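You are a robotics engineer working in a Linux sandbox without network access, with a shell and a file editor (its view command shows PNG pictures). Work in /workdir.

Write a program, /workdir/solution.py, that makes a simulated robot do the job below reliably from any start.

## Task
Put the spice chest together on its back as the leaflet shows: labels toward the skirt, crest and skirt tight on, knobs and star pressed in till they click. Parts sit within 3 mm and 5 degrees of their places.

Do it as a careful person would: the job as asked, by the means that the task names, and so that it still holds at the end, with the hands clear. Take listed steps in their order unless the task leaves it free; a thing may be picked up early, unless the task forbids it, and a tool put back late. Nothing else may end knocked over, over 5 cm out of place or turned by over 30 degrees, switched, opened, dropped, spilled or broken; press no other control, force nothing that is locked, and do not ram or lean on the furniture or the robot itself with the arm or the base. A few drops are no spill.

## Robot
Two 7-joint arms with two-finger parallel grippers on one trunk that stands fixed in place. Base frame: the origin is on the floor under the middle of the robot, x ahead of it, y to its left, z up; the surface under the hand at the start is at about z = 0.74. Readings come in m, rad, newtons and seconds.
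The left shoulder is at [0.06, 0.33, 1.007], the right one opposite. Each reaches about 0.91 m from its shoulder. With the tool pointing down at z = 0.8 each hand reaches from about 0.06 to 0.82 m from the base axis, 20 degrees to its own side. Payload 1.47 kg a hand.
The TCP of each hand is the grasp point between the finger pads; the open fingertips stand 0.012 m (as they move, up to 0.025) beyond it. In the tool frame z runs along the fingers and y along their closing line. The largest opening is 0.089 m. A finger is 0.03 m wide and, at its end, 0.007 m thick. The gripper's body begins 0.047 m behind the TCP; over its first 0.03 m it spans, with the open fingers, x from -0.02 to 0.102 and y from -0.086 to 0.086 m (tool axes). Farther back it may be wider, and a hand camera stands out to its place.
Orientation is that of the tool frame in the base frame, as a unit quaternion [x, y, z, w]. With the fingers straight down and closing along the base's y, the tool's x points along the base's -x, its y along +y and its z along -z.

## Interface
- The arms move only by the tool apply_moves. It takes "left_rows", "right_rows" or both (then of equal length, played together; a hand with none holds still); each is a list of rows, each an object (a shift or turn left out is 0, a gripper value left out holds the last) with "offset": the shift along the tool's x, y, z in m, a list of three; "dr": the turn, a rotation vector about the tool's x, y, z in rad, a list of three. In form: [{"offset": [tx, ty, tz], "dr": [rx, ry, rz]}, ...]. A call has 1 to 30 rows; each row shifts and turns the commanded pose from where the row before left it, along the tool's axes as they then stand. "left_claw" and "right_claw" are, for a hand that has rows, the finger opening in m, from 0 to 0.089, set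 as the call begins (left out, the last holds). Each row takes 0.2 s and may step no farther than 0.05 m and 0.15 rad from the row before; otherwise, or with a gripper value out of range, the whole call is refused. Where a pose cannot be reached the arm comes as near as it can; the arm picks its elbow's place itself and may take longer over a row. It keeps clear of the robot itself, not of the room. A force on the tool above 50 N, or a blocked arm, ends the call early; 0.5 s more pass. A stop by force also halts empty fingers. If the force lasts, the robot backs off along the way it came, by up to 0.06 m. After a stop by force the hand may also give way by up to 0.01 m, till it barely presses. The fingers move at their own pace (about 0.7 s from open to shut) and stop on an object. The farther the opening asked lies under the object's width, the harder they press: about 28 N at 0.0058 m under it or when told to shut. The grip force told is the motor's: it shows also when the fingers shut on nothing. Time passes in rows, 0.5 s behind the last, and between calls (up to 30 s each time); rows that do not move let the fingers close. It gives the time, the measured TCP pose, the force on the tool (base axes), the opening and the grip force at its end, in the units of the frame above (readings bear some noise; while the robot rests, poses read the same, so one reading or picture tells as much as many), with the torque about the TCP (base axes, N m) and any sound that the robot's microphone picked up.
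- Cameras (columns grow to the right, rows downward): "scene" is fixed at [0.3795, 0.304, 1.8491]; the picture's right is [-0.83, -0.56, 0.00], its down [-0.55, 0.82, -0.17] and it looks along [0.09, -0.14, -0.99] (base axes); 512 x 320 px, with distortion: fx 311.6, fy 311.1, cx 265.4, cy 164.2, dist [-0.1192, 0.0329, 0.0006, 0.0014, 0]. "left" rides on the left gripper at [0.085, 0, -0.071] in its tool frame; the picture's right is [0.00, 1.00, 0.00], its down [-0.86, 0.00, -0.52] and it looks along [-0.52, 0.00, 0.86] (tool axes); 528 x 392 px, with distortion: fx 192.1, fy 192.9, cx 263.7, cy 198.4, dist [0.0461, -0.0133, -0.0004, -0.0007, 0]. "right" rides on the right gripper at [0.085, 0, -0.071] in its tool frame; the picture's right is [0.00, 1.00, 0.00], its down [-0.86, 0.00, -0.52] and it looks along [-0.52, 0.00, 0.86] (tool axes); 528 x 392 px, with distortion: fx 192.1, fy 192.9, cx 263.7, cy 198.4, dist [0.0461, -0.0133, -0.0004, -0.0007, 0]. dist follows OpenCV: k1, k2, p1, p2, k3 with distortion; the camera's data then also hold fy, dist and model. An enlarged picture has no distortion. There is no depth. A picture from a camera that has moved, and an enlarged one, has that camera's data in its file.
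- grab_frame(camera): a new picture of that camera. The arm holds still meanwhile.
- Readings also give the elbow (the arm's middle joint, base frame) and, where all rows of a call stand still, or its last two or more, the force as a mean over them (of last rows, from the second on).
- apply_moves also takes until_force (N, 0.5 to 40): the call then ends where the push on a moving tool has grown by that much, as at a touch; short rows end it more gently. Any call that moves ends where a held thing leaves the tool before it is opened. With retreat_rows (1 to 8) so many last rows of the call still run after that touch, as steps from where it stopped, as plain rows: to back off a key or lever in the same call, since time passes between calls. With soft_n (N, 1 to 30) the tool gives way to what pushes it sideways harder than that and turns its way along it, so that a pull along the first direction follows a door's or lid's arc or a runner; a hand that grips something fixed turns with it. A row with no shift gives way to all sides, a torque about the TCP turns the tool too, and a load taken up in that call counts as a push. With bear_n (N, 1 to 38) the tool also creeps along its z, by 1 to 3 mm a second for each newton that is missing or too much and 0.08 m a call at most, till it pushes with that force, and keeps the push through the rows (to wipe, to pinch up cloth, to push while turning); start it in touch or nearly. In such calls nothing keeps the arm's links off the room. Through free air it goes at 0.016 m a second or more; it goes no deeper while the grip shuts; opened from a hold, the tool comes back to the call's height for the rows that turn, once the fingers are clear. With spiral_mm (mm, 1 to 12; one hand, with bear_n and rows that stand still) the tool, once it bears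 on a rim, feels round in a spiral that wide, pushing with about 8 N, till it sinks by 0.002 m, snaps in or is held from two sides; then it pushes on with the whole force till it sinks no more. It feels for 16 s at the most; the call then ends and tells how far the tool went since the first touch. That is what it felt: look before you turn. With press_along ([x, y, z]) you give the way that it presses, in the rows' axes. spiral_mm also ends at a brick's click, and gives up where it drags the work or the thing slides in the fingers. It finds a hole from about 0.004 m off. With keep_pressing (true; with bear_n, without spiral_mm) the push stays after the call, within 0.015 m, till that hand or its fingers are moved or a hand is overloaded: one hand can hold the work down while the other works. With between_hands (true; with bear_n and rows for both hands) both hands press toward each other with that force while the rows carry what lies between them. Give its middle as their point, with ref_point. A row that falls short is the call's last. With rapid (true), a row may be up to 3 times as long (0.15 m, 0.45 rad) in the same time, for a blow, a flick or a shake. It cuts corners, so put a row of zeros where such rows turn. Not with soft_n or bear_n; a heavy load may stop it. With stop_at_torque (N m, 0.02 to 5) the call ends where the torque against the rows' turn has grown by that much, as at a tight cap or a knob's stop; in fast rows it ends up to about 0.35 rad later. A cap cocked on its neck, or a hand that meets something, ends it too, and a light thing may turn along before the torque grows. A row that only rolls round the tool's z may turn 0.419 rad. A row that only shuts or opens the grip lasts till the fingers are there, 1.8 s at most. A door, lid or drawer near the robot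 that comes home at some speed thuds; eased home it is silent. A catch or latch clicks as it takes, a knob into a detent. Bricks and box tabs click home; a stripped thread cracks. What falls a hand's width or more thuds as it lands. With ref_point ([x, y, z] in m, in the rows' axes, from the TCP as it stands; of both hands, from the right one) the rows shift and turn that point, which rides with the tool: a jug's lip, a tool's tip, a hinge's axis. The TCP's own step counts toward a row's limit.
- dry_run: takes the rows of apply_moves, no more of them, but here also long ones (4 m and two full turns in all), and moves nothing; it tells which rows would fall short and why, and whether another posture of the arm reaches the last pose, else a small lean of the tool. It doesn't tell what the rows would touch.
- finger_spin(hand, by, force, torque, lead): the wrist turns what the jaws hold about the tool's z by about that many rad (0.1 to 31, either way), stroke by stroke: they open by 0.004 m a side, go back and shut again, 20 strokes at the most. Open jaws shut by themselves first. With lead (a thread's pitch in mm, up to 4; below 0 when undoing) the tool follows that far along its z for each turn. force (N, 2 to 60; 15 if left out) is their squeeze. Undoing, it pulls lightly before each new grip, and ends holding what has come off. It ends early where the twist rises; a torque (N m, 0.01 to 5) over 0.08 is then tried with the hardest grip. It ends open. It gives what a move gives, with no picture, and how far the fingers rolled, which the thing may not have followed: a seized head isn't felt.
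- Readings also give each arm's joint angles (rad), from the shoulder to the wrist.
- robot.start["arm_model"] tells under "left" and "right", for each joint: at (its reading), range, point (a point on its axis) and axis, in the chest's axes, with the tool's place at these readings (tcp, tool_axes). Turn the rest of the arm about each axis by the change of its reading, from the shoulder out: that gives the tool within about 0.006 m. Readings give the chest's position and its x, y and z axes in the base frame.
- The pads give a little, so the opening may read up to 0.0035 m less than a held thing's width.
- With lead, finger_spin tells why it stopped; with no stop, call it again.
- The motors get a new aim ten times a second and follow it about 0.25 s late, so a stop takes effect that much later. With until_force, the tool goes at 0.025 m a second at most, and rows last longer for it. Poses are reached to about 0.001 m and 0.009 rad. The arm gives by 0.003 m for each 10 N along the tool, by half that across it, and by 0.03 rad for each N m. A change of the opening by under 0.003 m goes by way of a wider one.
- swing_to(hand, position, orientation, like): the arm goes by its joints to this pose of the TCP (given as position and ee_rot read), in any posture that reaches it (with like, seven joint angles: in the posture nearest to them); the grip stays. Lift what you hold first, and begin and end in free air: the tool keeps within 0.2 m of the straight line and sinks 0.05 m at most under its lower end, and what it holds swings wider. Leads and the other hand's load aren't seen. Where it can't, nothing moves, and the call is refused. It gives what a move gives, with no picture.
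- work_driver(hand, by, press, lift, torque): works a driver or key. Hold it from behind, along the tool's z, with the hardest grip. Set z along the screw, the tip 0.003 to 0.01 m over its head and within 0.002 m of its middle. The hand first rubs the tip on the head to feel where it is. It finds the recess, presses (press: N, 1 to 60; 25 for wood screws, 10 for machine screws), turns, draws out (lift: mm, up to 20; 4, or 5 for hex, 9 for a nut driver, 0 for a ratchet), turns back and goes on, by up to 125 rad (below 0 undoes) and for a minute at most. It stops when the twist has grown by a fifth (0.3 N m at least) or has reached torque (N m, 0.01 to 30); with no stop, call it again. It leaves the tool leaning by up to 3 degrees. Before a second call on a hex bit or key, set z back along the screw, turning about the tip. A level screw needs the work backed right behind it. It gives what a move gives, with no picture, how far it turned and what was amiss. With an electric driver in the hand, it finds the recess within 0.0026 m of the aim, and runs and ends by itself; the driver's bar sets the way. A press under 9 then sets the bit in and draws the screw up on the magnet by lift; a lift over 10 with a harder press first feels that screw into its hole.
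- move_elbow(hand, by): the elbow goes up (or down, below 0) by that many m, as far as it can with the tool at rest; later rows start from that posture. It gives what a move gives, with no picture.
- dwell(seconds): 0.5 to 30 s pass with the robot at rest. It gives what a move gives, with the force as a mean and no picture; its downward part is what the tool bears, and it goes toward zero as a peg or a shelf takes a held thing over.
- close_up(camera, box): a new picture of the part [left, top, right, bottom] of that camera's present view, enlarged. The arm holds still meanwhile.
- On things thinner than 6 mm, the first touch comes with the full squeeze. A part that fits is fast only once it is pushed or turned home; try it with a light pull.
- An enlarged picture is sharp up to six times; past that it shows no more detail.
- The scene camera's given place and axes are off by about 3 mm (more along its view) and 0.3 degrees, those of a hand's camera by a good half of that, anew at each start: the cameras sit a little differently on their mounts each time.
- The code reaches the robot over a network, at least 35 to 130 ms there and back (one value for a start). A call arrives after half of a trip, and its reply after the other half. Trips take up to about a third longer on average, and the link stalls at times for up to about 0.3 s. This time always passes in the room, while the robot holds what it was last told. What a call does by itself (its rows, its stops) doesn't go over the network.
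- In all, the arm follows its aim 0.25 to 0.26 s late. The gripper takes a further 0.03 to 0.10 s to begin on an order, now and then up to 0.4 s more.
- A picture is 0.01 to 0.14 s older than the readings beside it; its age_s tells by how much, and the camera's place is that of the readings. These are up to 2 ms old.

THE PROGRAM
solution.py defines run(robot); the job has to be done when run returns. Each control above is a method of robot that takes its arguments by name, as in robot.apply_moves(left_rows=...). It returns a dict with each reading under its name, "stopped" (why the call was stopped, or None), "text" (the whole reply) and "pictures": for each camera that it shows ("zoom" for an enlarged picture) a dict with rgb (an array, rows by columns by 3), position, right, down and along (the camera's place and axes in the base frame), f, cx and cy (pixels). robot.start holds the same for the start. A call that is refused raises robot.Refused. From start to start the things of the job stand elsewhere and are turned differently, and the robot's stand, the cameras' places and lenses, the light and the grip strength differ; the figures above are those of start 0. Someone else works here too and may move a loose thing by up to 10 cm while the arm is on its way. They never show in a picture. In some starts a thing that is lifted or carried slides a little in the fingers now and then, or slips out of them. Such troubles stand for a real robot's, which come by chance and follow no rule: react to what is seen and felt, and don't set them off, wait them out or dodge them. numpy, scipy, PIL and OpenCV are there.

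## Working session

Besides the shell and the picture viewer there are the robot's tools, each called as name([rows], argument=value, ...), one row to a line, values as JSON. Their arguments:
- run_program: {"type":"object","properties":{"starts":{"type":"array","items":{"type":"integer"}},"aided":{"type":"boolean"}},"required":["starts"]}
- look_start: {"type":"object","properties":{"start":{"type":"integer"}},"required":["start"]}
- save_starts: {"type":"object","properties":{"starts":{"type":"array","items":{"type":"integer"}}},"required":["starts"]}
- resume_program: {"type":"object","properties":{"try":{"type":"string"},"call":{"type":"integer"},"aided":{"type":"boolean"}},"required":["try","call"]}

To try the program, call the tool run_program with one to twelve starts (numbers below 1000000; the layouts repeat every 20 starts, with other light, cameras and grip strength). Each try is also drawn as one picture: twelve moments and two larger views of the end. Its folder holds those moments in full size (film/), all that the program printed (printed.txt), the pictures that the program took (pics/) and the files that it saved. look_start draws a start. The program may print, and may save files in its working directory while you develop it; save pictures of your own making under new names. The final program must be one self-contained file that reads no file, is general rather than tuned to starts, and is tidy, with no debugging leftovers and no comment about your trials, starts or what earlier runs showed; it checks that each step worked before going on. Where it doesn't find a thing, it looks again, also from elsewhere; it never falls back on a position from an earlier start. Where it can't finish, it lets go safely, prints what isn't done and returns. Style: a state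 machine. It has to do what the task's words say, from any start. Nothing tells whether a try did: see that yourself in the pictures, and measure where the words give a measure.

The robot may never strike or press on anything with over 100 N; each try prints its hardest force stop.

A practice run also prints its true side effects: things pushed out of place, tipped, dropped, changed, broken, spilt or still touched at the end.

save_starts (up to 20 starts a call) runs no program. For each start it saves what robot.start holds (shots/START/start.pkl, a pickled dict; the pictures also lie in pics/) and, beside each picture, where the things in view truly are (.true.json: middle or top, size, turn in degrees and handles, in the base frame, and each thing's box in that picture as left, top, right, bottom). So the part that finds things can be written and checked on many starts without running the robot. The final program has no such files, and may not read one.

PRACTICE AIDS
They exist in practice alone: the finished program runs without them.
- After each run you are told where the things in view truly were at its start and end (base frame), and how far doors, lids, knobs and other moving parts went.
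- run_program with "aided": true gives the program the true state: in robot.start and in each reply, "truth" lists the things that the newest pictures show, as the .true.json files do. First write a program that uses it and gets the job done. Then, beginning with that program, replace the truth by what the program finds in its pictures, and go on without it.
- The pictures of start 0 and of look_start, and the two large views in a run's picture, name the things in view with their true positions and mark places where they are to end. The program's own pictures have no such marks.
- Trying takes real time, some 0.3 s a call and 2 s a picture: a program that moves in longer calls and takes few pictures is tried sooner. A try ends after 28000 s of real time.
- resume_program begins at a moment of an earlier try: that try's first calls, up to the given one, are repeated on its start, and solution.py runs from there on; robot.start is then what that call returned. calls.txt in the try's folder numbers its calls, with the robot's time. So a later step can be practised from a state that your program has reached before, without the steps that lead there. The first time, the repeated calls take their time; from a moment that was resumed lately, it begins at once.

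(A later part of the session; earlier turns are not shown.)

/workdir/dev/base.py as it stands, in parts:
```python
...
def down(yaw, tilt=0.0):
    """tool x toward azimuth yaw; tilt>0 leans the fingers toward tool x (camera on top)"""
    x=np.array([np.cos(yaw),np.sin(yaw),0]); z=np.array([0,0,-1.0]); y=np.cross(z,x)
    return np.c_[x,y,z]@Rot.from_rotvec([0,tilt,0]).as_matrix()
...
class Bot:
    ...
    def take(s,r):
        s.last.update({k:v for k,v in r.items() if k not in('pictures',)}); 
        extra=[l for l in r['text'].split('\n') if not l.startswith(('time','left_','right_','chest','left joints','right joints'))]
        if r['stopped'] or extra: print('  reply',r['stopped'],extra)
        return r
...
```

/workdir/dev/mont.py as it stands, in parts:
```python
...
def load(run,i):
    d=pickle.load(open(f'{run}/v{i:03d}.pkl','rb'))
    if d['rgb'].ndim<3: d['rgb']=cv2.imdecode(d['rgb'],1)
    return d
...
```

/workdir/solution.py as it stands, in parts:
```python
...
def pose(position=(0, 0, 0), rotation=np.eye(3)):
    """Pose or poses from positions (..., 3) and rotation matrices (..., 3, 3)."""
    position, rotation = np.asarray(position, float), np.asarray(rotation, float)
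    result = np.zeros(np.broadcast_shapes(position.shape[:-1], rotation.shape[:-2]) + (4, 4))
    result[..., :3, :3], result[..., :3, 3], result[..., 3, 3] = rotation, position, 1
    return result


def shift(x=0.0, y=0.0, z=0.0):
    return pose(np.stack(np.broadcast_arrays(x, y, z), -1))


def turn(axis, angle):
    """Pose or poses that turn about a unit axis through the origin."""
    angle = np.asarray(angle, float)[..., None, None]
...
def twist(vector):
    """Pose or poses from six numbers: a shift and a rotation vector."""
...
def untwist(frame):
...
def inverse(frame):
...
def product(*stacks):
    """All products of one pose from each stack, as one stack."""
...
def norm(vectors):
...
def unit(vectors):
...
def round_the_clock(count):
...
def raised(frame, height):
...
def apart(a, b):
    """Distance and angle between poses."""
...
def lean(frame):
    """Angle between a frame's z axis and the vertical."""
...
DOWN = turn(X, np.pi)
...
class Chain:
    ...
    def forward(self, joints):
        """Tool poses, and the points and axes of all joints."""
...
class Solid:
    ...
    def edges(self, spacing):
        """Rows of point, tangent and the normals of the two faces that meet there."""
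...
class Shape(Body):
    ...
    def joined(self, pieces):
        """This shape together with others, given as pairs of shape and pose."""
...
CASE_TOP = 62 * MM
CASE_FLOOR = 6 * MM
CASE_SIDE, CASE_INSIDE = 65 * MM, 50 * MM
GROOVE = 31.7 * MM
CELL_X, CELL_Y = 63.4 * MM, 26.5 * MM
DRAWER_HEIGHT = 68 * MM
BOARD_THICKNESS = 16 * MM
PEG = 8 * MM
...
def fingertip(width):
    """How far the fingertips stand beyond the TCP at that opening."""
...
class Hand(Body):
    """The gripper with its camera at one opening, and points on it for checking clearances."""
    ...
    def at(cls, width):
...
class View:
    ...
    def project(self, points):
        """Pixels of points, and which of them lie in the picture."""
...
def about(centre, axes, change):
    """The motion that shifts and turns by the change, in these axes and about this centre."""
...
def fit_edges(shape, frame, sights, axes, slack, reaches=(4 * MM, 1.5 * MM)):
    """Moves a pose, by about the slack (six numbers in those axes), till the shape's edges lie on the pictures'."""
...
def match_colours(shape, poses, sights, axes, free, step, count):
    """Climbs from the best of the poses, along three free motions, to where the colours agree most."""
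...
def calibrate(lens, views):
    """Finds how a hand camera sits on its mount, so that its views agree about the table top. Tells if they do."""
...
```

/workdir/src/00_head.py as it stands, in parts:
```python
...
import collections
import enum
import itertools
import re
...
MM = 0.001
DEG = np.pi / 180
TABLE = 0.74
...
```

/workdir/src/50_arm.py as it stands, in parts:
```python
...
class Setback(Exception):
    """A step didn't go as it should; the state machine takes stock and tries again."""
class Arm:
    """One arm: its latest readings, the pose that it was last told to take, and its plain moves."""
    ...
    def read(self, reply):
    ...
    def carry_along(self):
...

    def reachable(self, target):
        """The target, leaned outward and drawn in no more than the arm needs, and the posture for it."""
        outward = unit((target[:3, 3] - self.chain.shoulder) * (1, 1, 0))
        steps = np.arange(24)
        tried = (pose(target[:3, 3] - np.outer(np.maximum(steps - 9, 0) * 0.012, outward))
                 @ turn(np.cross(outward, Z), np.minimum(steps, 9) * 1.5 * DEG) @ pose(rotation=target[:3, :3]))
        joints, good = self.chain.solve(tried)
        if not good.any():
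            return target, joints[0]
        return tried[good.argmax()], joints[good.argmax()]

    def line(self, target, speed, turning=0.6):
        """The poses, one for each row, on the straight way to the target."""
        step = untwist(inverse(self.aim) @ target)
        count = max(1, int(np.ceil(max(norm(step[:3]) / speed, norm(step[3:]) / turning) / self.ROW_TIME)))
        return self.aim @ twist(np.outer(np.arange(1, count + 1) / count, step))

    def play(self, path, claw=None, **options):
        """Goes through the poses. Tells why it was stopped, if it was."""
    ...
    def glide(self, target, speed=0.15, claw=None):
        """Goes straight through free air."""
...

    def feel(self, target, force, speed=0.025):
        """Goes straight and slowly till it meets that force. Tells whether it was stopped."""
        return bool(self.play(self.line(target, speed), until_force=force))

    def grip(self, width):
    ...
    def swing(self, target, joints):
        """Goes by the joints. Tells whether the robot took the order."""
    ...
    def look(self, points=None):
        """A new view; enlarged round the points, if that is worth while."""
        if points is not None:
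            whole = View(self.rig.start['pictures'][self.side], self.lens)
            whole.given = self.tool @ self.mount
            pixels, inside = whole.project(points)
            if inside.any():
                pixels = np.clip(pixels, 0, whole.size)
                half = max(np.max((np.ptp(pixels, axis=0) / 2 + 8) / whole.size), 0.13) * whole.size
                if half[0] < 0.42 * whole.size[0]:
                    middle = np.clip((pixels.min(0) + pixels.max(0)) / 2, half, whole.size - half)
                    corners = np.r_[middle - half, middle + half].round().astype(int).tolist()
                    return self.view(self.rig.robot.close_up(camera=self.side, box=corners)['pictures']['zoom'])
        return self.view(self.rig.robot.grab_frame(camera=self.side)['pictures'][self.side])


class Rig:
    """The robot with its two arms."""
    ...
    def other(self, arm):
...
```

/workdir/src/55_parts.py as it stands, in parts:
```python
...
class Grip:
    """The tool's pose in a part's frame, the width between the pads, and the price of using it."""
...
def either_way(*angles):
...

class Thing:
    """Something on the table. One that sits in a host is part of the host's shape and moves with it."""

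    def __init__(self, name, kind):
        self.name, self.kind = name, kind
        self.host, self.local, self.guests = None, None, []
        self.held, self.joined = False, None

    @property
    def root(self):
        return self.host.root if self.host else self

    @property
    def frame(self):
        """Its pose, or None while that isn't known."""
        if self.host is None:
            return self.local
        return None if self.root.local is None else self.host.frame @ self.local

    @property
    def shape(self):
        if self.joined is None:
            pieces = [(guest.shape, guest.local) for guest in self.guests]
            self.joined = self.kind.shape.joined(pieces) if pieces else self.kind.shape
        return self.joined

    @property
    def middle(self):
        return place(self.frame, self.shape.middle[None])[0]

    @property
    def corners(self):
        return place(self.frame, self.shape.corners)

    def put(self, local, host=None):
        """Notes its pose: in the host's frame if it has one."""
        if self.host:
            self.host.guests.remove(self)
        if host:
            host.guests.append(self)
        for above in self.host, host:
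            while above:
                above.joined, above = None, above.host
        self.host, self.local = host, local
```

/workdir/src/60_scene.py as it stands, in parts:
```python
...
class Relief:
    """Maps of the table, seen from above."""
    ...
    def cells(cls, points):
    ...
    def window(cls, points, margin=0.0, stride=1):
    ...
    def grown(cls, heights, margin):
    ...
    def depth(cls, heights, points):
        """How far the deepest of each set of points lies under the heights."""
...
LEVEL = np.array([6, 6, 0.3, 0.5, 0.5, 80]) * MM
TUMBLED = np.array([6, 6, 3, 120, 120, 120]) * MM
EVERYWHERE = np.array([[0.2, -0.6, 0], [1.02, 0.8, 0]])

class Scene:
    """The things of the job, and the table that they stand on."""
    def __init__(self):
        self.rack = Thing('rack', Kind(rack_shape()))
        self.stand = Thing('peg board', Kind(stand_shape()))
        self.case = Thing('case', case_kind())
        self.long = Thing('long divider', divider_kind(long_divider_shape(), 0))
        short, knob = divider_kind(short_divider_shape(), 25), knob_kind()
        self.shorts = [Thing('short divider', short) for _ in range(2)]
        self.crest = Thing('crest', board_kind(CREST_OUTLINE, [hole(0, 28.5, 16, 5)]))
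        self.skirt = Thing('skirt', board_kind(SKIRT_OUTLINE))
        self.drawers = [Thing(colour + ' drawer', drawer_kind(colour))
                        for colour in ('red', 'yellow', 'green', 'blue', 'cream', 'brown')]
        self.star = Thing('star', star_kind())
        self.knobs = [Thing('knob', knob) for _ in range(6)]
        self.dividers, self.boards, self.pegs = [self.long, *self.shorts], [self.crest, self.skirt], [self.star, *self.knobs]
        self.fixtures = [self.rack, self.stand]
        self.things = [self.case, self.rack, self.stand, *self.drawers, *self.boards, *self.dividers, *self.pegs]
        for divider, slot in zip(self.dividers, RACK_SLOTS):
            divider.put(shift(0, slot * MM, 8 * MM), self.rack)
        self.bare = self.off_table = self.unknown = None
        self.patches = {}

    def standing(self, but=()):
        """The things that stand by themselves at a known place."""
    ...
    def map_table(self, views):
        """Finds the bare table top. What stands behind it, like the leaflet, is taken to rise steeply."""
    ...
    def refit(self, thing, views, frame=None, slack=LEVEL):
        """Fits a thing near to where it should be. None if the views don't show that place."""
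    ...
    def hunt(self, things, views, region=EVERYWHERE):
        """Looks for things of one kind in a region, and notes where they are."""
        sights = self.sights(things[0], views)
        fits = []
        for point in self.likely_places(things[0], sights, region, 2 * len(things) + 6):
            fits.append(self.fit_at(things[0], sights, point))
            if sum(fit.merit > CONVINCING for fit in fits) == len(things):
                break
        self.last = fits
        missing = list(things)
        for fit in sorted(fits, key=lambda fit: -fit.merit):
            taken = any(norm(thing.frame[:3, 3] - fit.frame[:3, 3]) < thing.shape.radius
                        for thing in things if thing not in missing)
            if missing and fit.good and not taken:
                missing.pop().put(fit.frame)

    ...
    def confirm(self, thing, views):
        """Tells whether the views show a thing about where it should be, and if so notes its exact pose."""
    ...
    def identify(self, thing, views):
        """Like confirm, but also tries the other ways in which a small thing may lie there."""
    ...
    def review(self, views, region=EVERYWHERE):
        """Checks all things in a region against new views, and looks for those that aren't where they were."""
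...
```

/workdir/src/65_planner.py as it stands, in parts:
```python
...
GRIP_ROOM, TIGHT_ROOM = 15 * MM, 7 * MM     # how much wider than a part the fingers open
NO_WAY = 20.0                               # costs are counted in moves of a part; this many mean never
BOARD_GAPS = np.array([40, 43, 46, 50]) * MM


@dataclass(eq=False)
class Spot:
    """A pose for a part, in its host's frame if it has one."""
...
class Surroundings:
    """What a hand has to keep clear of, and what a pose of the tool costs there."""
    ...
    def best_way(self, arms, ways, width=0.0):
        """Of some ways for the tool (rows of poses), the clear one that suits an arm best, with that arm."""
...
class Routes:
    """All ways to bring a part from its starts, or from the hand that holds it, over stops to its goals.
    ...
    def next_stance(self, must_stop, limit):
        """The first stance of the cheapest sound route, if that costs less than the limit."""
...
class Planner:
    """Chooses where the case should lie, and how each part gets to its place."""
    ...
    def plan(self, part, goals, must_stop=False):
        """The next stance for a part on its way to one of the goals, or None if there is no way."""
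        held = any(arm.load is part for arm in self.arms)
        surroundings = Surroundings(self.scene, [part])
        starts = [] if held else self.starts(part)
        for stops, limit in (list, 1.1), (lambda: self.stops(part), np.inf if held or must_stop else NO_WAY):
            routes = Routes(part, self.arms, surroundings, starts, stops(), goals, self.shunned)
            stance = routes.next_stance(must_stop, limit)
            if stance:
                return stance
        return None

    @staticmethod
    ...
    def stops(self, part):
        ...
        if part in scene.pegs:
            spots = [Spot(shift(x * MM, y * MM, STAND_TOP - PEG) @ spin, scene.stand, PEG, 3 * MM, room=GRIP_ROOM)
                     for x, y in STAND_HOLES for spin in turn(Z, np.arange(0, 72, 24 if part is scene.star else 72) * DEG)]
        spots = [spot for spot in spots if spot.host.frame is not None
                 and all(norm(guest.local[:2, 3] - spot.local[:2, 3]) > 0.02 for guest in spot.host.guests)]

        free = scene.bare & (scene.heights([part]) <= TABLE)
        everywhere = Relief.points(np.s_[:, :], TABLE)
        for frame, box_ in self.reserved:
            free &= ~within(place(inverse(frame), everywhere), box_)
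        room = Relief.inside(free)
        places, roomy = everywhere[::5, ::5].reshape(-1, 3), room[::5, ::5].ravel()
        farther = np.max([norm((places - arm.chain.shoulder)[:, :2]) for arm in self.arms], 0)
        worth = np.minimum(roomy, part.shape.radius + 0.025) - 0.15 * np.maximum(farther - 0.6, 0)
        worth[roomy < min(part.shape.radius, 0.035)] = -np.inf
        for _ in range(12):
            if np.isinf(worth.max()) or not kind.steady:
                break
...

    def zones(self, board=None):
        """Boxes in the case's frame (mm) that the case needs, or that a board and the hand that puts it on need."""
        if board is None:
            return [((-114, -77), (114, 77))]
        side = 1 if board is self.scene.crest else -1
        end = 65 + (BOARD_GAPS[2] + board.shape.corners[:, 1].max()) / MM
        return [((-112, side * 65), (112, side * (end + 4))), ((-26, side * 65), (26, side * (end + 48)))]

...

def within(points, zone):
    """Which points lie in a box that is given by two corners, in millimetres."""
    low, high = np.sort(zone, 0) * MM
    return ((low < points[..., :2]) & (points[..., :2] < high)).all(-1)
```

```bash
cd /workdir; python - <<'E'
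p='/workdir/src/55_parts.py'; s=open(p).read()
a=s.index('class Thing:')
s=s[:a]+'''class Thing:
    """Something on the table. One that sits in a host is part of the host's shape and moves with it."""

    def __init__(self, name, kind):
        self.name, self.kind = name, kind
        self.host, self.local, self.guests = None, None, []
        self.held = False
        self.shapes = {frozenset(): kind.shape}

    @property
    def root(self):
        return self.host.root if self.host else self

    @property
    def frame(self):
        """Its pose, or None while that isn't known."""
        if self.host is None:
            return self.local
        return None if self.root.local is None else self.host.frame @ self.local

    @property
    def shape(self):
        key = frozenset((guest.shape, guest.local.tobytes()) for guest in self.guests)
        if key not in self.shapes:
            self.shapes[key] = self.kind.shape.joined([(guest.shape, guest.local) for guest in self.guests])
        return self.shapes[key]

    @property
    def middle(self):
        return place(self.frame, self.shape.middle[None])[0]

    @property
    def corners(self):
        return place(self.frame, self.shape.corners)

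    def put(self, local, host=None):
        """Notes its pose: in the host's frame if it has one."""
        if self.host:
            self.host.guests.remove(self)
        if host:
            host.guests.append(self)
        self.host, self.local = host, local

    def turn_round(self):
        """Takes the other end of a symmetric thing for its front; nothing really moves."""
        half = turn(Z, np.pi)
        self.local = self.local @ half
        for guest in self.guests:
            guest.local = half @ guest.local

    @contextlib.contextmanager
    def by_itself(self):
        """For a while it doesn't count as part of its host."""
        local, host = self.local, self.host
        self.put(self.frame)
        try:
            yield
        finally:
            self.put(local, host)
'''
open(p,'w').write(s)
p='/workdir/src/00_head.py'; s=open(p).read()
s=s.replace("import enum\n","import contextlib\nimport enum\n"); open(p,'w').write(s)

p='/workdir/src/60_scene.py'; s=open(p).read()
s=s.replace("        self.bare = self.off_table = self.unknown = None\n","        self.bare = self.off_table = None\n        self.unknown = np.full(Relief.SIZE, TABLE, np.float32)\n")
s=s.replace("        self.last = fits\n","")
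s=s.replace('''EVERYWHERE =''','''SEATED = np.array([1.2, 1.2, 5, 30, 30, 50]) * MM
IN_HAND = np.array([3, 0.5, 2, 8, 50, 12]) * MM
EVERYWHERE =''').replace("TUMBLED = np.array([6, 6, 3, 120, 120, 120]) * MM\n","")
s+='''
    def fit_in_hand(self, thing, view, tool):
        """Fits a held thing, which may have slid or swivelled between the pads."""
        shape, frame, axes = thing.shape, thing.frame, tool[:3, :3]
        sights = self.sights(thing, [view])
        slides = np.zeros((7, 6, 9, 6))
        slides[..., 0], slides[..., 2], slides[..., 4] = np.meshgrid(
            np.linspace(-12, 12, 7) * MM, np.linspace(-4, 16, 6) * MM, np.linspace(-0.6, 0.6, 9), indexing='ij')
        poses = about(tool[:3, 3] + 15 * MM * axes[:, 2], axes, slides.reshape(-1, 6)) @ frame
        unmoved = fit_edges(shape, frame, sights, axes, IN_HAND, (2.5 * MM, 1.2 * MM))
        slid = max((fit_edges(shape, start, sights, axes, IN_HAND, (2.5 * MM, 1.2 * MM))
                    for start in match_colours(shape, poses, sights, axes, [0, 2, 4], 3 * MM, 4)), key=lambda fit: fit.merit)
        return slid if slid.merit > unmoved.merit + 0.06 else unmoved
'''
open(p,'w').write(s)

p='/workdir/src/50_arm.py'; s=open(p).read()
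s=s.replace('''    def reachable(self, target):''','''    def take(self, thing, hold):
        """Notes what is held now, and how; with None, that nothing is."""
        if self.load:
            self.load.held = False
        self.load, self.hold = thing, hold
        if thing:
            thing.held = True
            self.carry_along()

    def feels(self, width):
        """Whether the fingers have closed on something that wide."""
        return max(width - 4.5 * MM, 2 * MM) < self.width < width + 3.5 * MM

    def reachable(self, target):''')
s=s.replace('''    def line(self, target, speed, turning=0.6):
        """The poses, one for each row, on the straight way to the target."""
        step = untwist(inverse(self.aim) @ target)
        count = max(1, int(np.ceil(max(norm(step[:3]) / speed, norm(step[3:]) / turning) / self.ROW_TIME)))
        return self.aim @ twist(np.outer(np.arange(1, count + 1) / count, step))
''','''    def line(self, targets, speed, turning=0.6):
        """The poses, one for each row, on the straight way to the target, or from target to target."""
        path = self.aim[None]
        for target in np.reshape(targets, (-1, 4, 4)):
            step = untwist(inverse(path[-1]) @ target)
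            count = max(1, int(np.ceil(max(norm(step[:3]) / speed, norm(step[3:]) / turning) / self.ROW_TIME)))
            path = np.r_[path, path[-1] @ twist(np.outer(np.arange(1, count + 1) / count, step))]
        return path[1:]
''')
s=s.replace('''    def feel(self, target, force, speed=0.025):
        """Goes straight and slowly till it meets that force. Tells whether it was stopped."""
        return bool(self.play(self.line(target, speed), until_force=force))
''','''    def feel(self, target, force, speed=0.025, claw=None):
        """Goes straight and slowly till it meets that force. Tells whether it was stopped."""
        return bool(self.play(self.line(target, speed, 0.3), claw, until_force=force))

    def rise(self, height):
        self.glide(self.reachable(raised(self.aim, height))[0])

    def rock(self, axes, size, descent):
        """Goes down a little while it sways across and along, so that an edge finds its way past a rim."""
        share = np.arange(1, 25) / 24
        sway = np.c_[0.6 * size * np.sin(8 * np.pi * share), size * np.sin(6 * np.pi * share), 0 * share] @ axes.T
        return bool(self.play(pose(sway - np.outer(share, descent * Z)) @ self.aim, until_force=18))
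''')
open(p,'w').write(s)

p='/workdir/src/65_planner.py'; s=open(p).read()
s=s.replace('''        held = any(arm.load is part for arm in self.arms)
        surroundings = Surroundings(self.scene, [part])
        starts = [] if held else self.starts(part)
        for stops, limit in (list, 1.1), (lambda: self.stops(part), np.inf if held or must_stop else NO_WAY):
            routes = Routes(part, self.arms, surroundings, starts, stops(), goals, self.shunned)
            stance = routes.next_stance(must_stop, limit)
            if stance:
                return stance
        return None
''','''        with part.by_itself():
            surroundings = Surroundings(self.scene, [part])
        starts = [] if part.held else self.starts(part)

        def search(stops, limit):
            if stops or goals:
                routes = Routes(part, self.arms, surroundings, starts, stops, goals, self.shunned)
                return routes.next_stance(must_stop, limit)

        return search([], 1.1) or search(self.stops(part), np.inf if part.held or must_stop else NO_WAY)
''')
a=s.index("    def zones(self"); b=s.index("def within(")
s=s[:a]+'''    def lane(self, board, gap=BOARD_GAPS[2]):
        """The zones in which a board is put down before the case, and in which the hand stands behind it."""
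        side = 1 if board is self.scene.crest else -1
        end = 65 + (gap + board.shape.corners[:, 1].max()) / MM
        return [((-110, side * 65), (110, side * (end + 3))), ((-24, side * 65), (24, side * (end + 45)))]

    def blockers(self, site, zones, but=()):
        """For a pose of the case, or many: whether each loose part reaches into these zones of it."""
        scene, blocking = self.scene, {}
        for thing in scene.standing([scene.case, *scene.fixtures, *but]):
            outline = thing.shape.edges[::len(thing.shape.edges) // 40, 0]
            points = place(inverse(site) @ thing.frame, outline)
            blocking[thing] = np.any([within(points, zone).any(-1) for zone in zones], 0)
        return blocking

    def sites(self):
        """Poses for the case with room for both boards, the cheapest first, and which of them leave it where it is."""
        scene = self.scene
        grid = Relief.points(Relief.window(np.array([[0.3, -0.2], [0.8, 0.55]]), stride=8), TABLE).reshape(-1, 3)
        sites = np.r_[scene.case.frame @ scene.case.kind.twins, product(pose(grid), round_the_clock(24))]
        staying = np.arange(len(sites)) < 2
        main = min(self.arms, key=lambda arm: norm(arm.chain.shoulder - scene.long.middle))
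        farthest = np.array([[-85, -40, 0], [85, -40, 0], [-85, 40, 0], [85, 40, 0], [0, 190, 0], [0, -168, 0]]) * MM
        spans = norm((place(sites, farthest) - main.chain.shoulder)[..., :2])
        fit = (spans.max(-1) < np.where(staying, 0.71, 0.69)) & (spans.min(-1) > 0.28)
        fixed = np.maximum(scene.heights(set(scene.things) - set(scene.fixtures)), scene.unknown - 10 * MM) > TABLE
        lanes = self.lane(scene.crest) + self.lane(scene.skirt)
        for zone, needs_table in zip([CASE_ZONE] + lanes, (True, True, False, True, False)):
            (left, near), (right, end) = np.multiply(zone, MM)
            points = np.stack(np.meshgrid(np.linspace(left, right, 12), np.linspace(near, end, 8), 0), -1).reshape(-1, 3)
            scaled = points * np.where(staying[fit], 0.95, 1.02)[:, None, None]
            fit[fit] = ~(fixed | (needs_table & ~scene.bare))[Relief.cells(place(sites[fit], scaled))].any(-1)
        sites, staying = sites[fit], staying[fit]
        costs = 1.3 * ~staying + 6 * np.maximum(spans[fit].max(-1) - 0.66, 0)
        under, beside = self.blockers(sites, [CASE_ZONE]), self.blockers(sites, lanes)
        for thing in under:
            handing_over = np.min([np.interp(norm((thing.middle - arm.chain.shoulder)[:2]), (0.7, 0.82), (0, 0.8))
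                                   + np.interp(norm((sites[:, :3, 3] - arm.chain.shoulder)[:, :2]), (0.64, 0.78), (0, 0.8))
                                   for arm in self.arms], 0)
            in_lane = beside[thing] * (0.4 if thing in scene.boards else 1)
            costs += np.max([1.2 * (under[thing] & ~staying), in_lane, np.minimum(handing_over, 0.8)], 0)
        order = np.argsort(costs)
        return sites[order], staying[order]


'''+s[b:]
s=s.replace("BOARD_GAPS = np.array([40, 43, 46, 50]) * MM\n","BOARD_GAPS = np.array([40, 43, 46, 50]) * MM\nCASE_ZONE = ((-114, -77), (114, 77))        # zones are boxes in the case's frame, in millimetres\n")
s=s.replace("for frame, box_ in self.reserved:\n            free &= ~within(place(inverse(frame), everywhere), box_)","for frame, zone in self.reserved:\n            free &= ~within(place(inverse(frame), everywhere), zone)")
open(p,'w').write(s)
E
cat > src/70_pilot.py <<'E'


# ---------------------------------------------------------------------------------------------
# Getting about
# ---------------------------------------------------------------------------------------------

SURVEY = {      # places of the hand cameras, with the heading of the hand in degrees
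    'left': [(0.36, 0.46, 1.10, -135), (0.55, 0.22, 1.06, -90), (0.72, 0.17, 1.05, 0), (0.66, 0.42, 1.04, 0),
             (0.54, 0.50, 1.08, 80), (0.42, 0.20, 1.06, 125)],
    'right': [(0.36, -0.22, 1.08, 165), (0.60, 0.04, 1.06, 90), (0.70, -0.14, 1.04, 0), (0.58, -0.38, 1.06, -80),
              (0.46, -0.10, 1.06, -125)],
}
PARKED = {'left': shift(0.3, 0.5, 1.1) @ turn(Z, 40 * DEG) @ DOWN,
          'right': shift(0.3, -0.5, 1.1) @ turn(Z, -40 * DEG) @ DOWN}


class Pilot:
    """Takes the hands through free air, over all that stands on the table, one hand at a time."""

    def __init__(self, rig, scene):
        self.rig, self.scene = rig, scene

    def park(self, arm):
        if apart(arm.aim, PARKED[arm.side])[0] > 0.05:
            self.cross(arm, PARKED[arm.side])

    def travel(self, arm, target, claw=None):
        self.park(self.rig.other(arm))
        self.cross(arm, target, claw)

    def cross(self, arm, target, claw=None):
        """Rises as far as the way needs, goes over to the target, and comes down there."""
        hand = Hand.at(max(arm.width, claw or 0))
        bulk = np.r_[hand.finger_points[::2] + 5 * MM * Z, hand.palm_points]
        if arm.load:
            bulk = np.r_[bulk, place(inverse(arm.hold.tool), arm.load.shape.edges[:, 0])]
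        heights = Relief.grown(np.maximum(self.scene.heights(), self.scene.unknown), 16 * MM)
        level = 0
        for _ in range(6):
            (first, start), (last, end) = [arm.reachable(raised(tool, max(level - tool[2, 3], 0)))
                                           for tool in (arm.aim, target)]
            short = np.abs(end - start).max() < 0.5
            path = arm.chain.forward(np.linspace(start, end, 25))[0]
            lack = Relief.depth(heights, place(path, bulk)) + 12 * MM
            if lack.max() <= 0:
                break
            level = max(level, (path[:, 2, 3] + lack)[lack > 0].max()) + 5 * MM
        target = arm.reachable(target)[0]
        if apart(arm.aim, first)[0] > 3 * MM:
            arm.glide(first)
        if short or not arm.swing(last, end):
            arm.glide([last, target], claw=claw)
        elif claw is not None or apart(last, target)[0] > 1 * MM:
            arm.glide(target, claw=claw)

    def survey(self, arm, round_number):
        """Views of that arm's side of the table; each round takes them from other places."""
        views = []
        for x, y, z, heading in SURVEY[arm.side]:
            aside = 0.04 * np.sin(np.array([2.0, 1.3]) * round_number)
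            camera = shift(x - abs(aside[0]), y + aside[1], z) @ turn(Z, heading * DEG + 0.7 * np.sin(round_number)) @ DOWN
            self.travel(arm, camera @ pose(-arm.mount[:3, 3]))
            views.append(arm.look())
        return views

    def look_round(self, point, distance=0.25):
        """Two views of a place from different sides."""
        cameras = product(pose(point), round_the_clock(12), DOWN, turn(Y, np.radians([-15, 0, 20, 40, 60])),
                          shift(z=-distance), turn(Y, -10 * DEG), turn(Z, np.pi / 2))
        views = []
        for _ in range(2):
            tools = cameras @ inverse(self.rig.left.mount)
            arm, way = Surroundings(self.scene).best_way(self.rig.arms, tools[:, None], 0.06)
            self.travel(arm, way[0])
            views.append(arm.look())
            cameras = cameras[norm(cameras[:, :3, 3] - views[0].frame[:3, 3]) > 0.45 * distance]
        return views
E
cat > src/80_job.py <<'E'


# ---------------------------------------------------------------------------------------------
# The job
# ---------------------------------------------------------------------------------------------

class State(enum.Enum):
    """Each state is handled by the method of Job that has its name, which returns the next state."""
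    SURVEY = 'look over the whole table'
    SEARCH = 'look round one place'
    CHOOSE = 'decide what comes next'
    APPROACH = 'go over a part and look at it'
    GRIP = 'grip it and lift it'
    CARRY = 'take it over its next place and look at both'
    PLACE = 'put it in or down, and let go'
    CHECK = 'see that it is where it should be'
    PRESS = 'press it home from above'
    PUSH = 'push a board onto the case'
    INSPECT = 'look over the finished chest'
    RECOVER = 'get clear after a setback'
    STOP = 'let go and stand clear'


class Job:
    """The state machine."""

    PATIENCE = 14       # setbacks with one part before the job is given up

    def __init__(self, robot):
        self.rig, self.scene = Rig(robot), Scene()
        self.pilot, self.planner = Pilot(self.rig, self.scene), Planner(self.scene, self.rig.arms)
        scene = self.scene
        self.steps = [[scene.long], scene.shorts, scene.boards, scene.drawers, [scene.star], scene.knobs]
        self.done = set()
        self.setbacks = collections.Counter()
        self.surveys = self.looks = self.case_moves = 0
        self.squared_up = False
        self.part, self.goals, self.must_stop, self.stance = None, [], False, None
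        self.focus = None       # where to search

    def run(self):
        state = State.SURVEY
        while state is not State.STOP:
            try:
                state = getattr(self, state.name.lower())()
            except (Setback, self.rig.robot.Refused) as setback:
                state = self.note(setback, State.RECOVER)
        self.stop()

    def note(self, setback, state):
        """Counts a setback; goes on with that state unless there were too many."""
        print(f'{self.part.name if self.part else "table"}: {setback}')
        self.setbacks[self.part] += 1
        return state if self.setbacks[self.part] <= self.PATIENCE else State.STOP

    @property
    def holder(self):
        return next((arm for arm in self.rig.arms if arm.load), None)

    # Where the parts belong

    def board_seat(self, board):
        return turn(Z, 0 if board is self.scene.crest else np.pi) @ shift(y=CASE_SIDE)

    def board_offset(self, board):
        """How a board lies off its seat: along the case, away from it, and turned."""
        return untwist(inverse(self.scene.case.frame @ self.board_seat(board)) @ board.frame)[[0, 1, 5]]

    def lined_up(self, board):
        if board.frame is None:
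            return False
        along, gap, angle = self.board_offset(board)
        return abs(along) < 12 * MM and -6 * MM < gap < 65 * MM and abs(angle) < 8 * DEG

    def seats(self, part):
        """The free spots in which a part may end."""
        scene = self.scene
        if part in scene.boards:
            return [Spot(self.board_seat(part) @ shift(y=gap), scene.case, cost=5 * (gap - BOARD_GAPS[0]))
                    for gap in BOARD_GAPS]
        if part is scene.star:
            return [Spot(shift(0, 28.5 * MM, BOARD_THICKNESS - PEG), scene.crest, PEG, 4 * MM)] * (scene.crest in self.done)
        if part in scene.knobs:
            return [Spot(shift(0, 4 * MM, DRAWER_HEIGHT - PEG), drawer, PEG, 4 * MM) for drawer in scene.drawers
                    if drawer in self.done and drawer.guests in ([], [part])]
        if part in scene.drawers:
            row, column = divmod(scene.drawers.index(part), 3)
            locals_, drop = [shift((column - 1) * CELL_X, (1 - 2 * row) * CELL_Y)], 27 * MM
        elif part in scene.shorts:
            taken = [other.local[0, 3] for other in scene.shorts if other in self.done]
            locals_, drop = [shift(x) @ turn(Z, np.pi / 2) for x in (-GROOVE, GROOVE) if all(x * t < 0 for t in taken)], 0
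        else:
            locals_, drop = [np.eye(4)], 0
        return [Spot(raised(local, CASE_FLOOR), scene.case, CASE_TOP - CASE_FLOOR, drop) for local in locals_]

    # Finding things

    def survey(self):
        views = []
        for arm in self.rig.arms:
            own = self.pilot.survey(arm, self.surveys)
            if not self.surveys:
                calibrate(arm.lens, own)
            views += own
        if not self.surveys:
            self.scene.map_table(views)
        self.scene.review(views)
        if not self.surveys:
            self.scene.map_table(views)
        self.surveys += 1
        return self.resume()

    def search(self):
        known = self.scene.standing()
        region = self.focus + np.array([[-0.17], [0.17]])
        self.scene.review(self.pilot.look_round(np.r_[self.focus[:2], TABLE + 0.02]), region)
        wanted = known + [self.scene.case] + [self.part] * (self.part is not None)
        return State.SURVEY if any(thing.frame is None for thing in wanted) else self.resume()

    def resume(self):
        if self.holder is None:
            return State.CHOOSE
        self.orient()
        if any(goal.host and goal.host.frame is None for goal in self.goals):
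            return self.note('its place is not to be seen', State.SURVEY)
        return State.CARRY

    def lost(self, thing, why):
        """Forgets where a thing is, to search round where it was."""
        self.focus = thing.middle
        self.done.discard(thing)
        thing.put(None)
        return self.note(why, State.SEARCH)

    # Deciding

    def choose(self):
        scene = self.scene
        self.part, self.looks = None, 0
        if scene.case.frame is None or scene.long.frame is None:
            return self.note('the case or the long divider is not to be seen', State.SURVEY)
        self.orient()
        self.done -= {board for board in scene.boards if not self.lined_up(board) or self.board_offset(board)[1] > 8 * MM}
        if self.case_is_free and (state := self.make_room()):
            return state
        self.reserve(scene.case.frame)
        for step in self.steps:
            parts = [part for part in step if part not in self.done]
            if parts:
                return self.begin(parts)
        return State.INSPECT

    @property
    def case_is_free(self):
        """Whether the case can still be lifted, and either side of it be taken for the top."""
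        return not any(map(self.lined_up, self.scene.boards)) and not self.done & set(self.scene.drawers)

    def orient(self):
        """The case looks the same both ways round; a board that is on it tells which side is the top."""
        if self.scene.case.frame is not None and not self.scene.case.held and self.case_is_free:
            self.scene.case.turn_round()
            if self.case_is_free:
                self.scene.case.turn_round()

    def reserve(self, site):
        gaps = {board: 0 if board in self.done else BOARD_GAPS[-1] for board in self.scene.boards}
        zones = [CASE_ZONE] + [zone for board, gap in gaps.items() for zone in self.planner.lane(board, gap)]
        self.planner.reserved = [(site, zone) for zone in zones]

    def make_room(self):
        """Sees to it that the case lies with room for both boards. Returns None once it does."""
        case = self.scene.case
        sites, staying = self.planner.sites()
        if self.case_moves >= 4:
            sites, staying = sites[staying], staying[staying]
        for site, stays in zip(sites[:40:4], staying[:40:4]):
            if stays:
                if apart(site, case.frame)[1] > 1:
                    case.turn_round()
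                return None
            self.reserve(site)
            blockers = [thing for thing, blocks in self.planner.blockers(site, [CASE_ZONE]).items() if blocks]
            if any(self.take_on(thing, self.seats(thing), must_stop=True) for thing in blockers):
                return State.APPROACH
            if not blockers and self.take_on(case, [Spot(site)]):
                return State.APPROACH
        return None

    def begin(self, parts):
        """Takes on one of the parts of a step or, if none can be moved, something that is in the way."""
        scene = self.scene
        known = sorted((part for part in parts if part.frame is not None), key=lambda part: norm(part.middle - scene.case.middle))
        in_the_way = []
        for part in known:
            if part in scene.boards:
                blocking = self.planner.blockers(scene.case.frame, self.planner.lane(part), scene.boards if self.lined_up(part) else [part])
                in_the_way += [thing for thing in blocking if blocking[thing]]
                if self.lined_up(part):
                    self.part = part
                    return State.PUSH
                if any(blocking.values()):
                    continue
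            if self.take_on(part, self.seats(part)):
                return State.APPROACH
        for part in known:
            in_the_way += [other for other in scene.standing([part, scene.case, *scene.fixtures, *self.done])
                           if norm(other.middle - part.middle) < other.shape.radius + part.shape.radius + 0.04]
        if any(self.take_on(thing, self.seats(thing), must_stop=True) for thing in in_the_way):
            return State.APPROACH
        self.part = (known or parts)[0]
        if not known:
            return self.note('it is not to be seen', State.SURVEY)
        self.focus = self.part.middle
        return self.note('there is no way to move it', State.SEARCH)

    def take_on(self, part, goals, must_stop=False):
        """Makes a part the one to be moved next, if there is a way."""
        self.part, self.goals, self.must_stop = part, goals, must_stop
        return self.plan()

    def plan(self):
        self.stance = self.planner.plan(self.part, self.goals, self.must_stop)
        return self.stance is not None

    # Moving a part

    def hover(self):
        """The pose from which the hand looks before it goes down."""
        stance = self.stance
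        if self.part.held:
            return raised(stance.tool, stance.spot.depth + 0.028)
        return raised(stance.tool, self.over_the_top() + 0.025)

    def over_the_top(self):
        """How far the hand has to rise from its grip to have the fingertips above the part."""
        tips = place(self.stance.tool, Hand.at(self.stance.grip.width).finger_points)
        return self.part.corners[:, 2].max() - tips[:, 2].min()

    def in_position(self, arm):
        distance, angle = apart(self.hover(), arm.aim)
        return self.stance.arm is arm and distance < 0.02 and angle < 0.35

    def look_again(self, state):
        """The picture has changed the plan: the hand goes where the new one begins."""
        self.looks += 1
        return state if self.looks % 4 else self.note('the plan keeps changing', state)

    def approach(self):
        scene, part, arm = self.scene, self.part, self.stance.arm
        self.pilot.travel(arm, self.hover(), self.stance.opening)
        view = arm.look(part.root.corners + np.array([[[-0.015]], [[0.015]]]))
        if part.host:
            if not scene.confirm(part.root, [view]):
                return self.lost(part.root, f'the {part.root.name} is not where it was')
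            with part.by_itself():
                fit = scene.refit(part, [view])
            if not (fit and fit.good):
                return self.lost(part, 'it is not where it was')
            part.put(inverse(part.host.frame) @ fit.frame, part.host)
        elif not scene.identify(part, [view]):
            return self.lost(part, 'it is not where it was')
        if not self.plan():
            return self.note('there is no way to move it as it lies', State.CHOOSE)
        return State.GRIP if self.in_position(arm) else self.look_again(State.APPROACH)

    def grip(self):
        part, stance, arm = self.part, self.stance, self.stance.arm
        above = arm.reachable(raised(stance.tool, self.over_the_top() + 5 * MM))[0]
        blocked = arm.feel([above, stance.tool], 5, claw=stance.opening)
        if not blocked or arm.tool[2, 3] < stance.tool[2, 3] + 2 * MM:
            arm.grip(0)
        if not arm.feels(stance.grip.width):
            self.planner.shunned[stance.grip, arm] = self.planner.shunned.get((stance.grip, arm), 0) + 0.2
            arm.grip(stance.opening)
            raise Setback('the fingers met something on the way' if blocked else 'the fingers did not close on it')
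        miss = (inverse(stance.tool) @ arm.tool)[:3, 3] * (1, 0, 1)
        upward = stance.spot.frame[:3, 2] if part.host else Z
        self.done.discard(part)
        arm.take(part, Grip(stance.grip.tool @ pose(miss), stance.grip.width))
        self.case_moves += part is self.scene.case
        arm.glide(pose(0.022 * upward) @ arm.aim, 0.04)
        return State.CARRY

    def see_hold(self, arm):
        """Checks that the part is still held, and notes how it sits in the fingers."""
        if not arm.feels(arm.hold.width):
            raise Setback('it is no longer held as it was')
        fit = self.scene.fit_in_hand(self.part, arm.look(self.part.corners + np.array([[[-0.01]], [[0.01]]])), arm.tool)
        if fit.good:
            arm.take(self.part, Grip(inverse(fit.frame) @ arm.tool, arm.hold.width))

    def carry(self):
        arm = self.holder
        if not self.plan():
            raise Setback('there is no way to put it down')
        self.pilot.travel(arm, self.hover())
        self.see_hold(arm)
        host = self.stance.spot.host
        if host and not self.scene.confirm(host.root, [arm.look()]):
            return self.lost(host.root, f'the {host.root.name} is not where it was')
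        if not self.plan():
            raise Setback('there is no way to put it down')
        return State.PLACE if self.in_position(arm) else self.look_again(State.CARRY)

    def place(self):
        part, stance, arm, spot = self.part, self.stance, self.stance.arm, self.stance.spot
        self.rig.sounds.clear()
        if spot.depth:
            self.insert(arm, stance)
        else:
            arm.feel([raised(stance.tool, 0.015), raised(stance.tool, -1.5 * MM)], 4)
            if arm.tool[2, 3] > stance.tool[2, 3] + 8 * MM:
                raise Setback('it met something on the way down')
        arm.grip(stance.opening)
        arm.take(None, None)
        part.put(spot.frame @ stance.twin)
        arm.rise(self.over_the_top() - stance.lift + 0.03)
        return State.CHECK

    def insert(self, arm, stance):
        """Lowers the held part into its host, as far as the fingers can go with it."""
        spot = stance.spot
        axes, snug = spot.frame[:3, :3], self.part in self.scene.dividers

        def height():
            return arm.tool[2, 3] - stance.tool[2, 3]

        if arm.feel([raised(stance.tool, spot.depth + 12 * MM), raised(stance.tool, spot.depth + 1.5 * MM)], 5):
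            raise Setback('it met something above its place')
        if snug:
            arm.rock(axes, 2.2 * MM, 7 * MM)
            arm.feel(raised(stance.tool, spot.depth - 12 * MM), 5, 0.012)
            self.see_entry(arm, stance)
        end = raised(stance.tool, stance.lift - (0 if stance.lift else 1 * MM))
        for size in (1.5 * MM, 2.5 * MM, None):
            arm.feel(end, 5, 0.025 if spot.depth > PEG else 0.008)
            if height() < stance.lift + 3 * MM:
                break
            if size is None:
                raise Setback('it does not go in')
            arm.aim = raised(stance.tool, height())
            arm.rock(axes, size, 3 * MM)
        if not snug:
            self.see_entry(arm, stance)

    def see_entry(self, arm, stance):
        """Makes sure that the host is still there and that the part is going into it straight."""
        view = arm.look()
        root = stance.spot.host.root
        fit = self.scene.refit(root, [view])
        if not (fit and fit.good) or apart(fit.frame, root.frame)[0] > 6 * MM:
            raise Setback(f'the {root.name} is not under it')
        fit = self.scene.fit_in_hand(self.part, view, arm.tool)
        if fit.good and self.part in self.scene.dividers and lean(fit.frame) > 4.5 * DEG:
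            raise Setback('one end is caught on the rim')

    def check(self):
        scene, part, arm, spot = self.scene, self.part, self.stance.arm, self.stance.spot
        view = arm.look()
        if not spot.depth:
            if spot.host:
                scene.confirm(spot.host, [view])
            return State.CHOOSE if scene.identify(part, [view]) else self.lost(part, 'it did not stay where it was put')
        part.put(spot.local @ self.stance.twin, spot.host)
        if not scene.confirm(part.root, [view]):
            return self.lost(part.root, f'the {part.root.name} is not where it was')
        proud = self.proud(part, [view])
        if proud is None:
            return self.lost(part, 'it is not in its place')
        if spot not in self.goals:
            return State.CHOOSE
        if proud > 3 * MM or (part in scene.pegs and not self.clicked):
            return State.PRESS
        self.done.add(part)
        return State.CHOOSE

    def proud(self, part, views):
        """How far a part stands above its seat; None if it isn't in it, or is turned in it."""
        with part.by_itself():
            fit = self.scene.refit(part, views, slack=SEATED)
        if not (fit and fit.good):
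            return None
        offset = untwist(inverse(part.frame) @ fit.frame)
        turned = abs(offset[5]) > 4 * DEG and part not in self.scene.knobs
        return None if norm(offset[:2]) > 3.5 * MM or turned else offset[2]

    @property
    def clicked(self):
        return bool(self.rig.sounds) and self.rig.sounds[-1] != 'pop'

    def press(self):
        scene, part = self.scene, self.part
        tilts = np.radians(either_way(0, 15, 30, 45))
        touches = product(shift(z=part.kind.shape.corners[:, 2].max()), round_the_clock(12), DOWN,
                          turn(Y, tilts) @ shift(x=14 * MM * np.sign(tilts), z=-fingertip(0)))
        ways = part.frame @ shift(z=np.array([0.005, 0.03])) @ touches[:, None]
        arm, way = Surroundings(scene).best_way(self.rig.arms, ways)
        touch = inverse(part.frame) @ raised(way[0], -0.005)
        self.pilot.travel(arm, way[1], 0)
        if not scene.confirm(part.root, [arm.look()]):
            return self.lost(part.root, f'the {part.root.name} is not where it was')
        arm.feel(raised(part.frame @ touch, 0.012), 3)
        for force in (5, 9, 9):
            arm.feel(raised(part.frame @ touch, -0.022), force, 0.012)
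            if self.clicked or part not in scene.pegs:
                break
        arm.rise(part.frame[2, 3] + touch[2, 3] + 0.04 - arm.aim[2, 3])
        self.stance.arm = arm
        if part in scene.pegs and not self.clicked:
            return self.note('it did not click', State.CHECK)
        return self.look_again(State.CHECK)

    def push(self):
        scene, board = self.scene, self.part

        def ways():
            along, gap, _ = self.board_offset(board)
            behind = board.shape.corners[:, 1].max() + 16 * MM + np.array([gap + 7 * MM, gap + 7 * MM, -2 * MM])
            points = shift(along * np.array([1, 1, 0.5]), behind, fingertip(0) + np.array([0.045, 3.5 * MM, 3.5 * MM]))
            return scene.case.frame @ self.board_seat(board) @ points @ (turn(Z, [[np.pi / 2], [-np.pi / 2]]) @ DOWN)

        arm, way = Surroundings(scene, [board]).best_way(self.rig.arms, ways())
        self.pilot.travel(arm, way[0], 0)
        if state := self.see_board(arm):
            return state
        if not self.lined_up(board):
            return self.note('it no longer lies before its place', State.CHOOSE)
        way = min(ways(), key=lambda other: apart(other[0], way[0])[1])
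        if arm.feel(way[:2], 5) and arm.tool[2, 3] > way[1, 2, 3] + 3 * MM:
            raise Setback('the fingers met something behind it')
        arm.feel(way[2], 14)
        back = pose(8 * MM * unit(way[1, :3, 3] - way[2, :3, 3])) @ arm.aim
        arm.glide([back, raised(back, 0.07)], 0.06)
        board.put(scene.case.frame @ self.board_seat(board))
        if state := self.see_board(arm):
            return state
        along, gap, angle = self.board_offset(board)
        if abs(along) > 2.5 * MM or gap > 1.5 * MM or abs(angle) > 1.5 * DEG:
            return self.note('it is not tight on', State.CHOOSE)
        self.done.add(board)
        return State.CHOOSE

    def see_board(self, arm):
        """Looks at the case and the board. Returns the next state if one of them is gone."""
        view = arm.look()
        for thing in self.part, self.scene.case:
            if not self.scene.confirm(thing, [view]):
                return self.lost(thing, f'the {thing.name} is not where it was')
        return None

    # The end

    def inspect(self):
        scene = self.scene
        if not self.squared_up:
            self.squared_up = True
            self.done -= set(scene.boards)
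            return State.CHOOSE
        views = self.pilot.look_round(scene.case.middle, 0.22)
        for thing in scene.case, *scene.boards:
            if not scene.confirm(thing, views):
                return self.lost(thing, f'the {thing.name} is not where it was')
        for self.part in scene.boards:
            if self.board_offset(self.part)[1] > 1.5 * MM:
                self.done.discard(self.part)
                return self.note('it is no longer tight on', State.CHOOSE)
        for self.part in scene.pegs:
            if self.proud(self.part, views) is None:
                self.squared_up = False
                return self.lost(self.part, 'it is no longer in its place')
        return State.STOP

    def recover(self):
        arm = self.holder
        if arm and arm.width < arm.hold.width - 5 * MM:
            arm.take(None, None)
            arm.grip(Arm.WIDEST / 2)
            return self.lost(self.part, 'it has slipped out of the fingers')
        for arm in self.rig.arms:
            if arm.tool[2, 3] < TABLE + 0.15:
                arm.rise(0.05)
        if self.holder:
            return State.CARRY
        if self.part is None or self.part.frame is None:
            return State.SURVEY
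        self.focus = self.part.middle
        return State.SEARCH

    def stop(self):
        with contextlib.suppress(Setback, self.rig.robot.Refused):
            if arm := self.holder:
                if self.take_on(arm.load, [], must_stop=True):
                    self.pilot.travel(arm, self.hover())
                arm.feel(raised(arm.aim, -0.25), 4)
                arm.grip(arm.width + GRIP_ROOM)
                arm.take(None, None)
        for arm in self.rig.arms:
            with contextlib.suppress(Setback, self.rig.robot.Refused):
                self.pilot.park(arm)
        undone = [part.name for step in self.steps for part in step if part not in self.done]
        print('Not done: ' + ', '.join(undone) if undone else 'The spice chest is put together.')


def run(robot):
    Job(robot).run()
E
python - <<'E'
p='/workdir/src/50_arm.py'; s=open(p).read()
s=s.replace("pixels, inside = whole.project(points)","pixels, inside = whole.project(np.reshape(points, (-1, 3)))"); open(p,'w').write(s)
E
python dev/build.py && python -c "import sys; sys.path.insert(0,'dev'); import lib"; wc -l solution.py
```

```text
2230 solution.py
```

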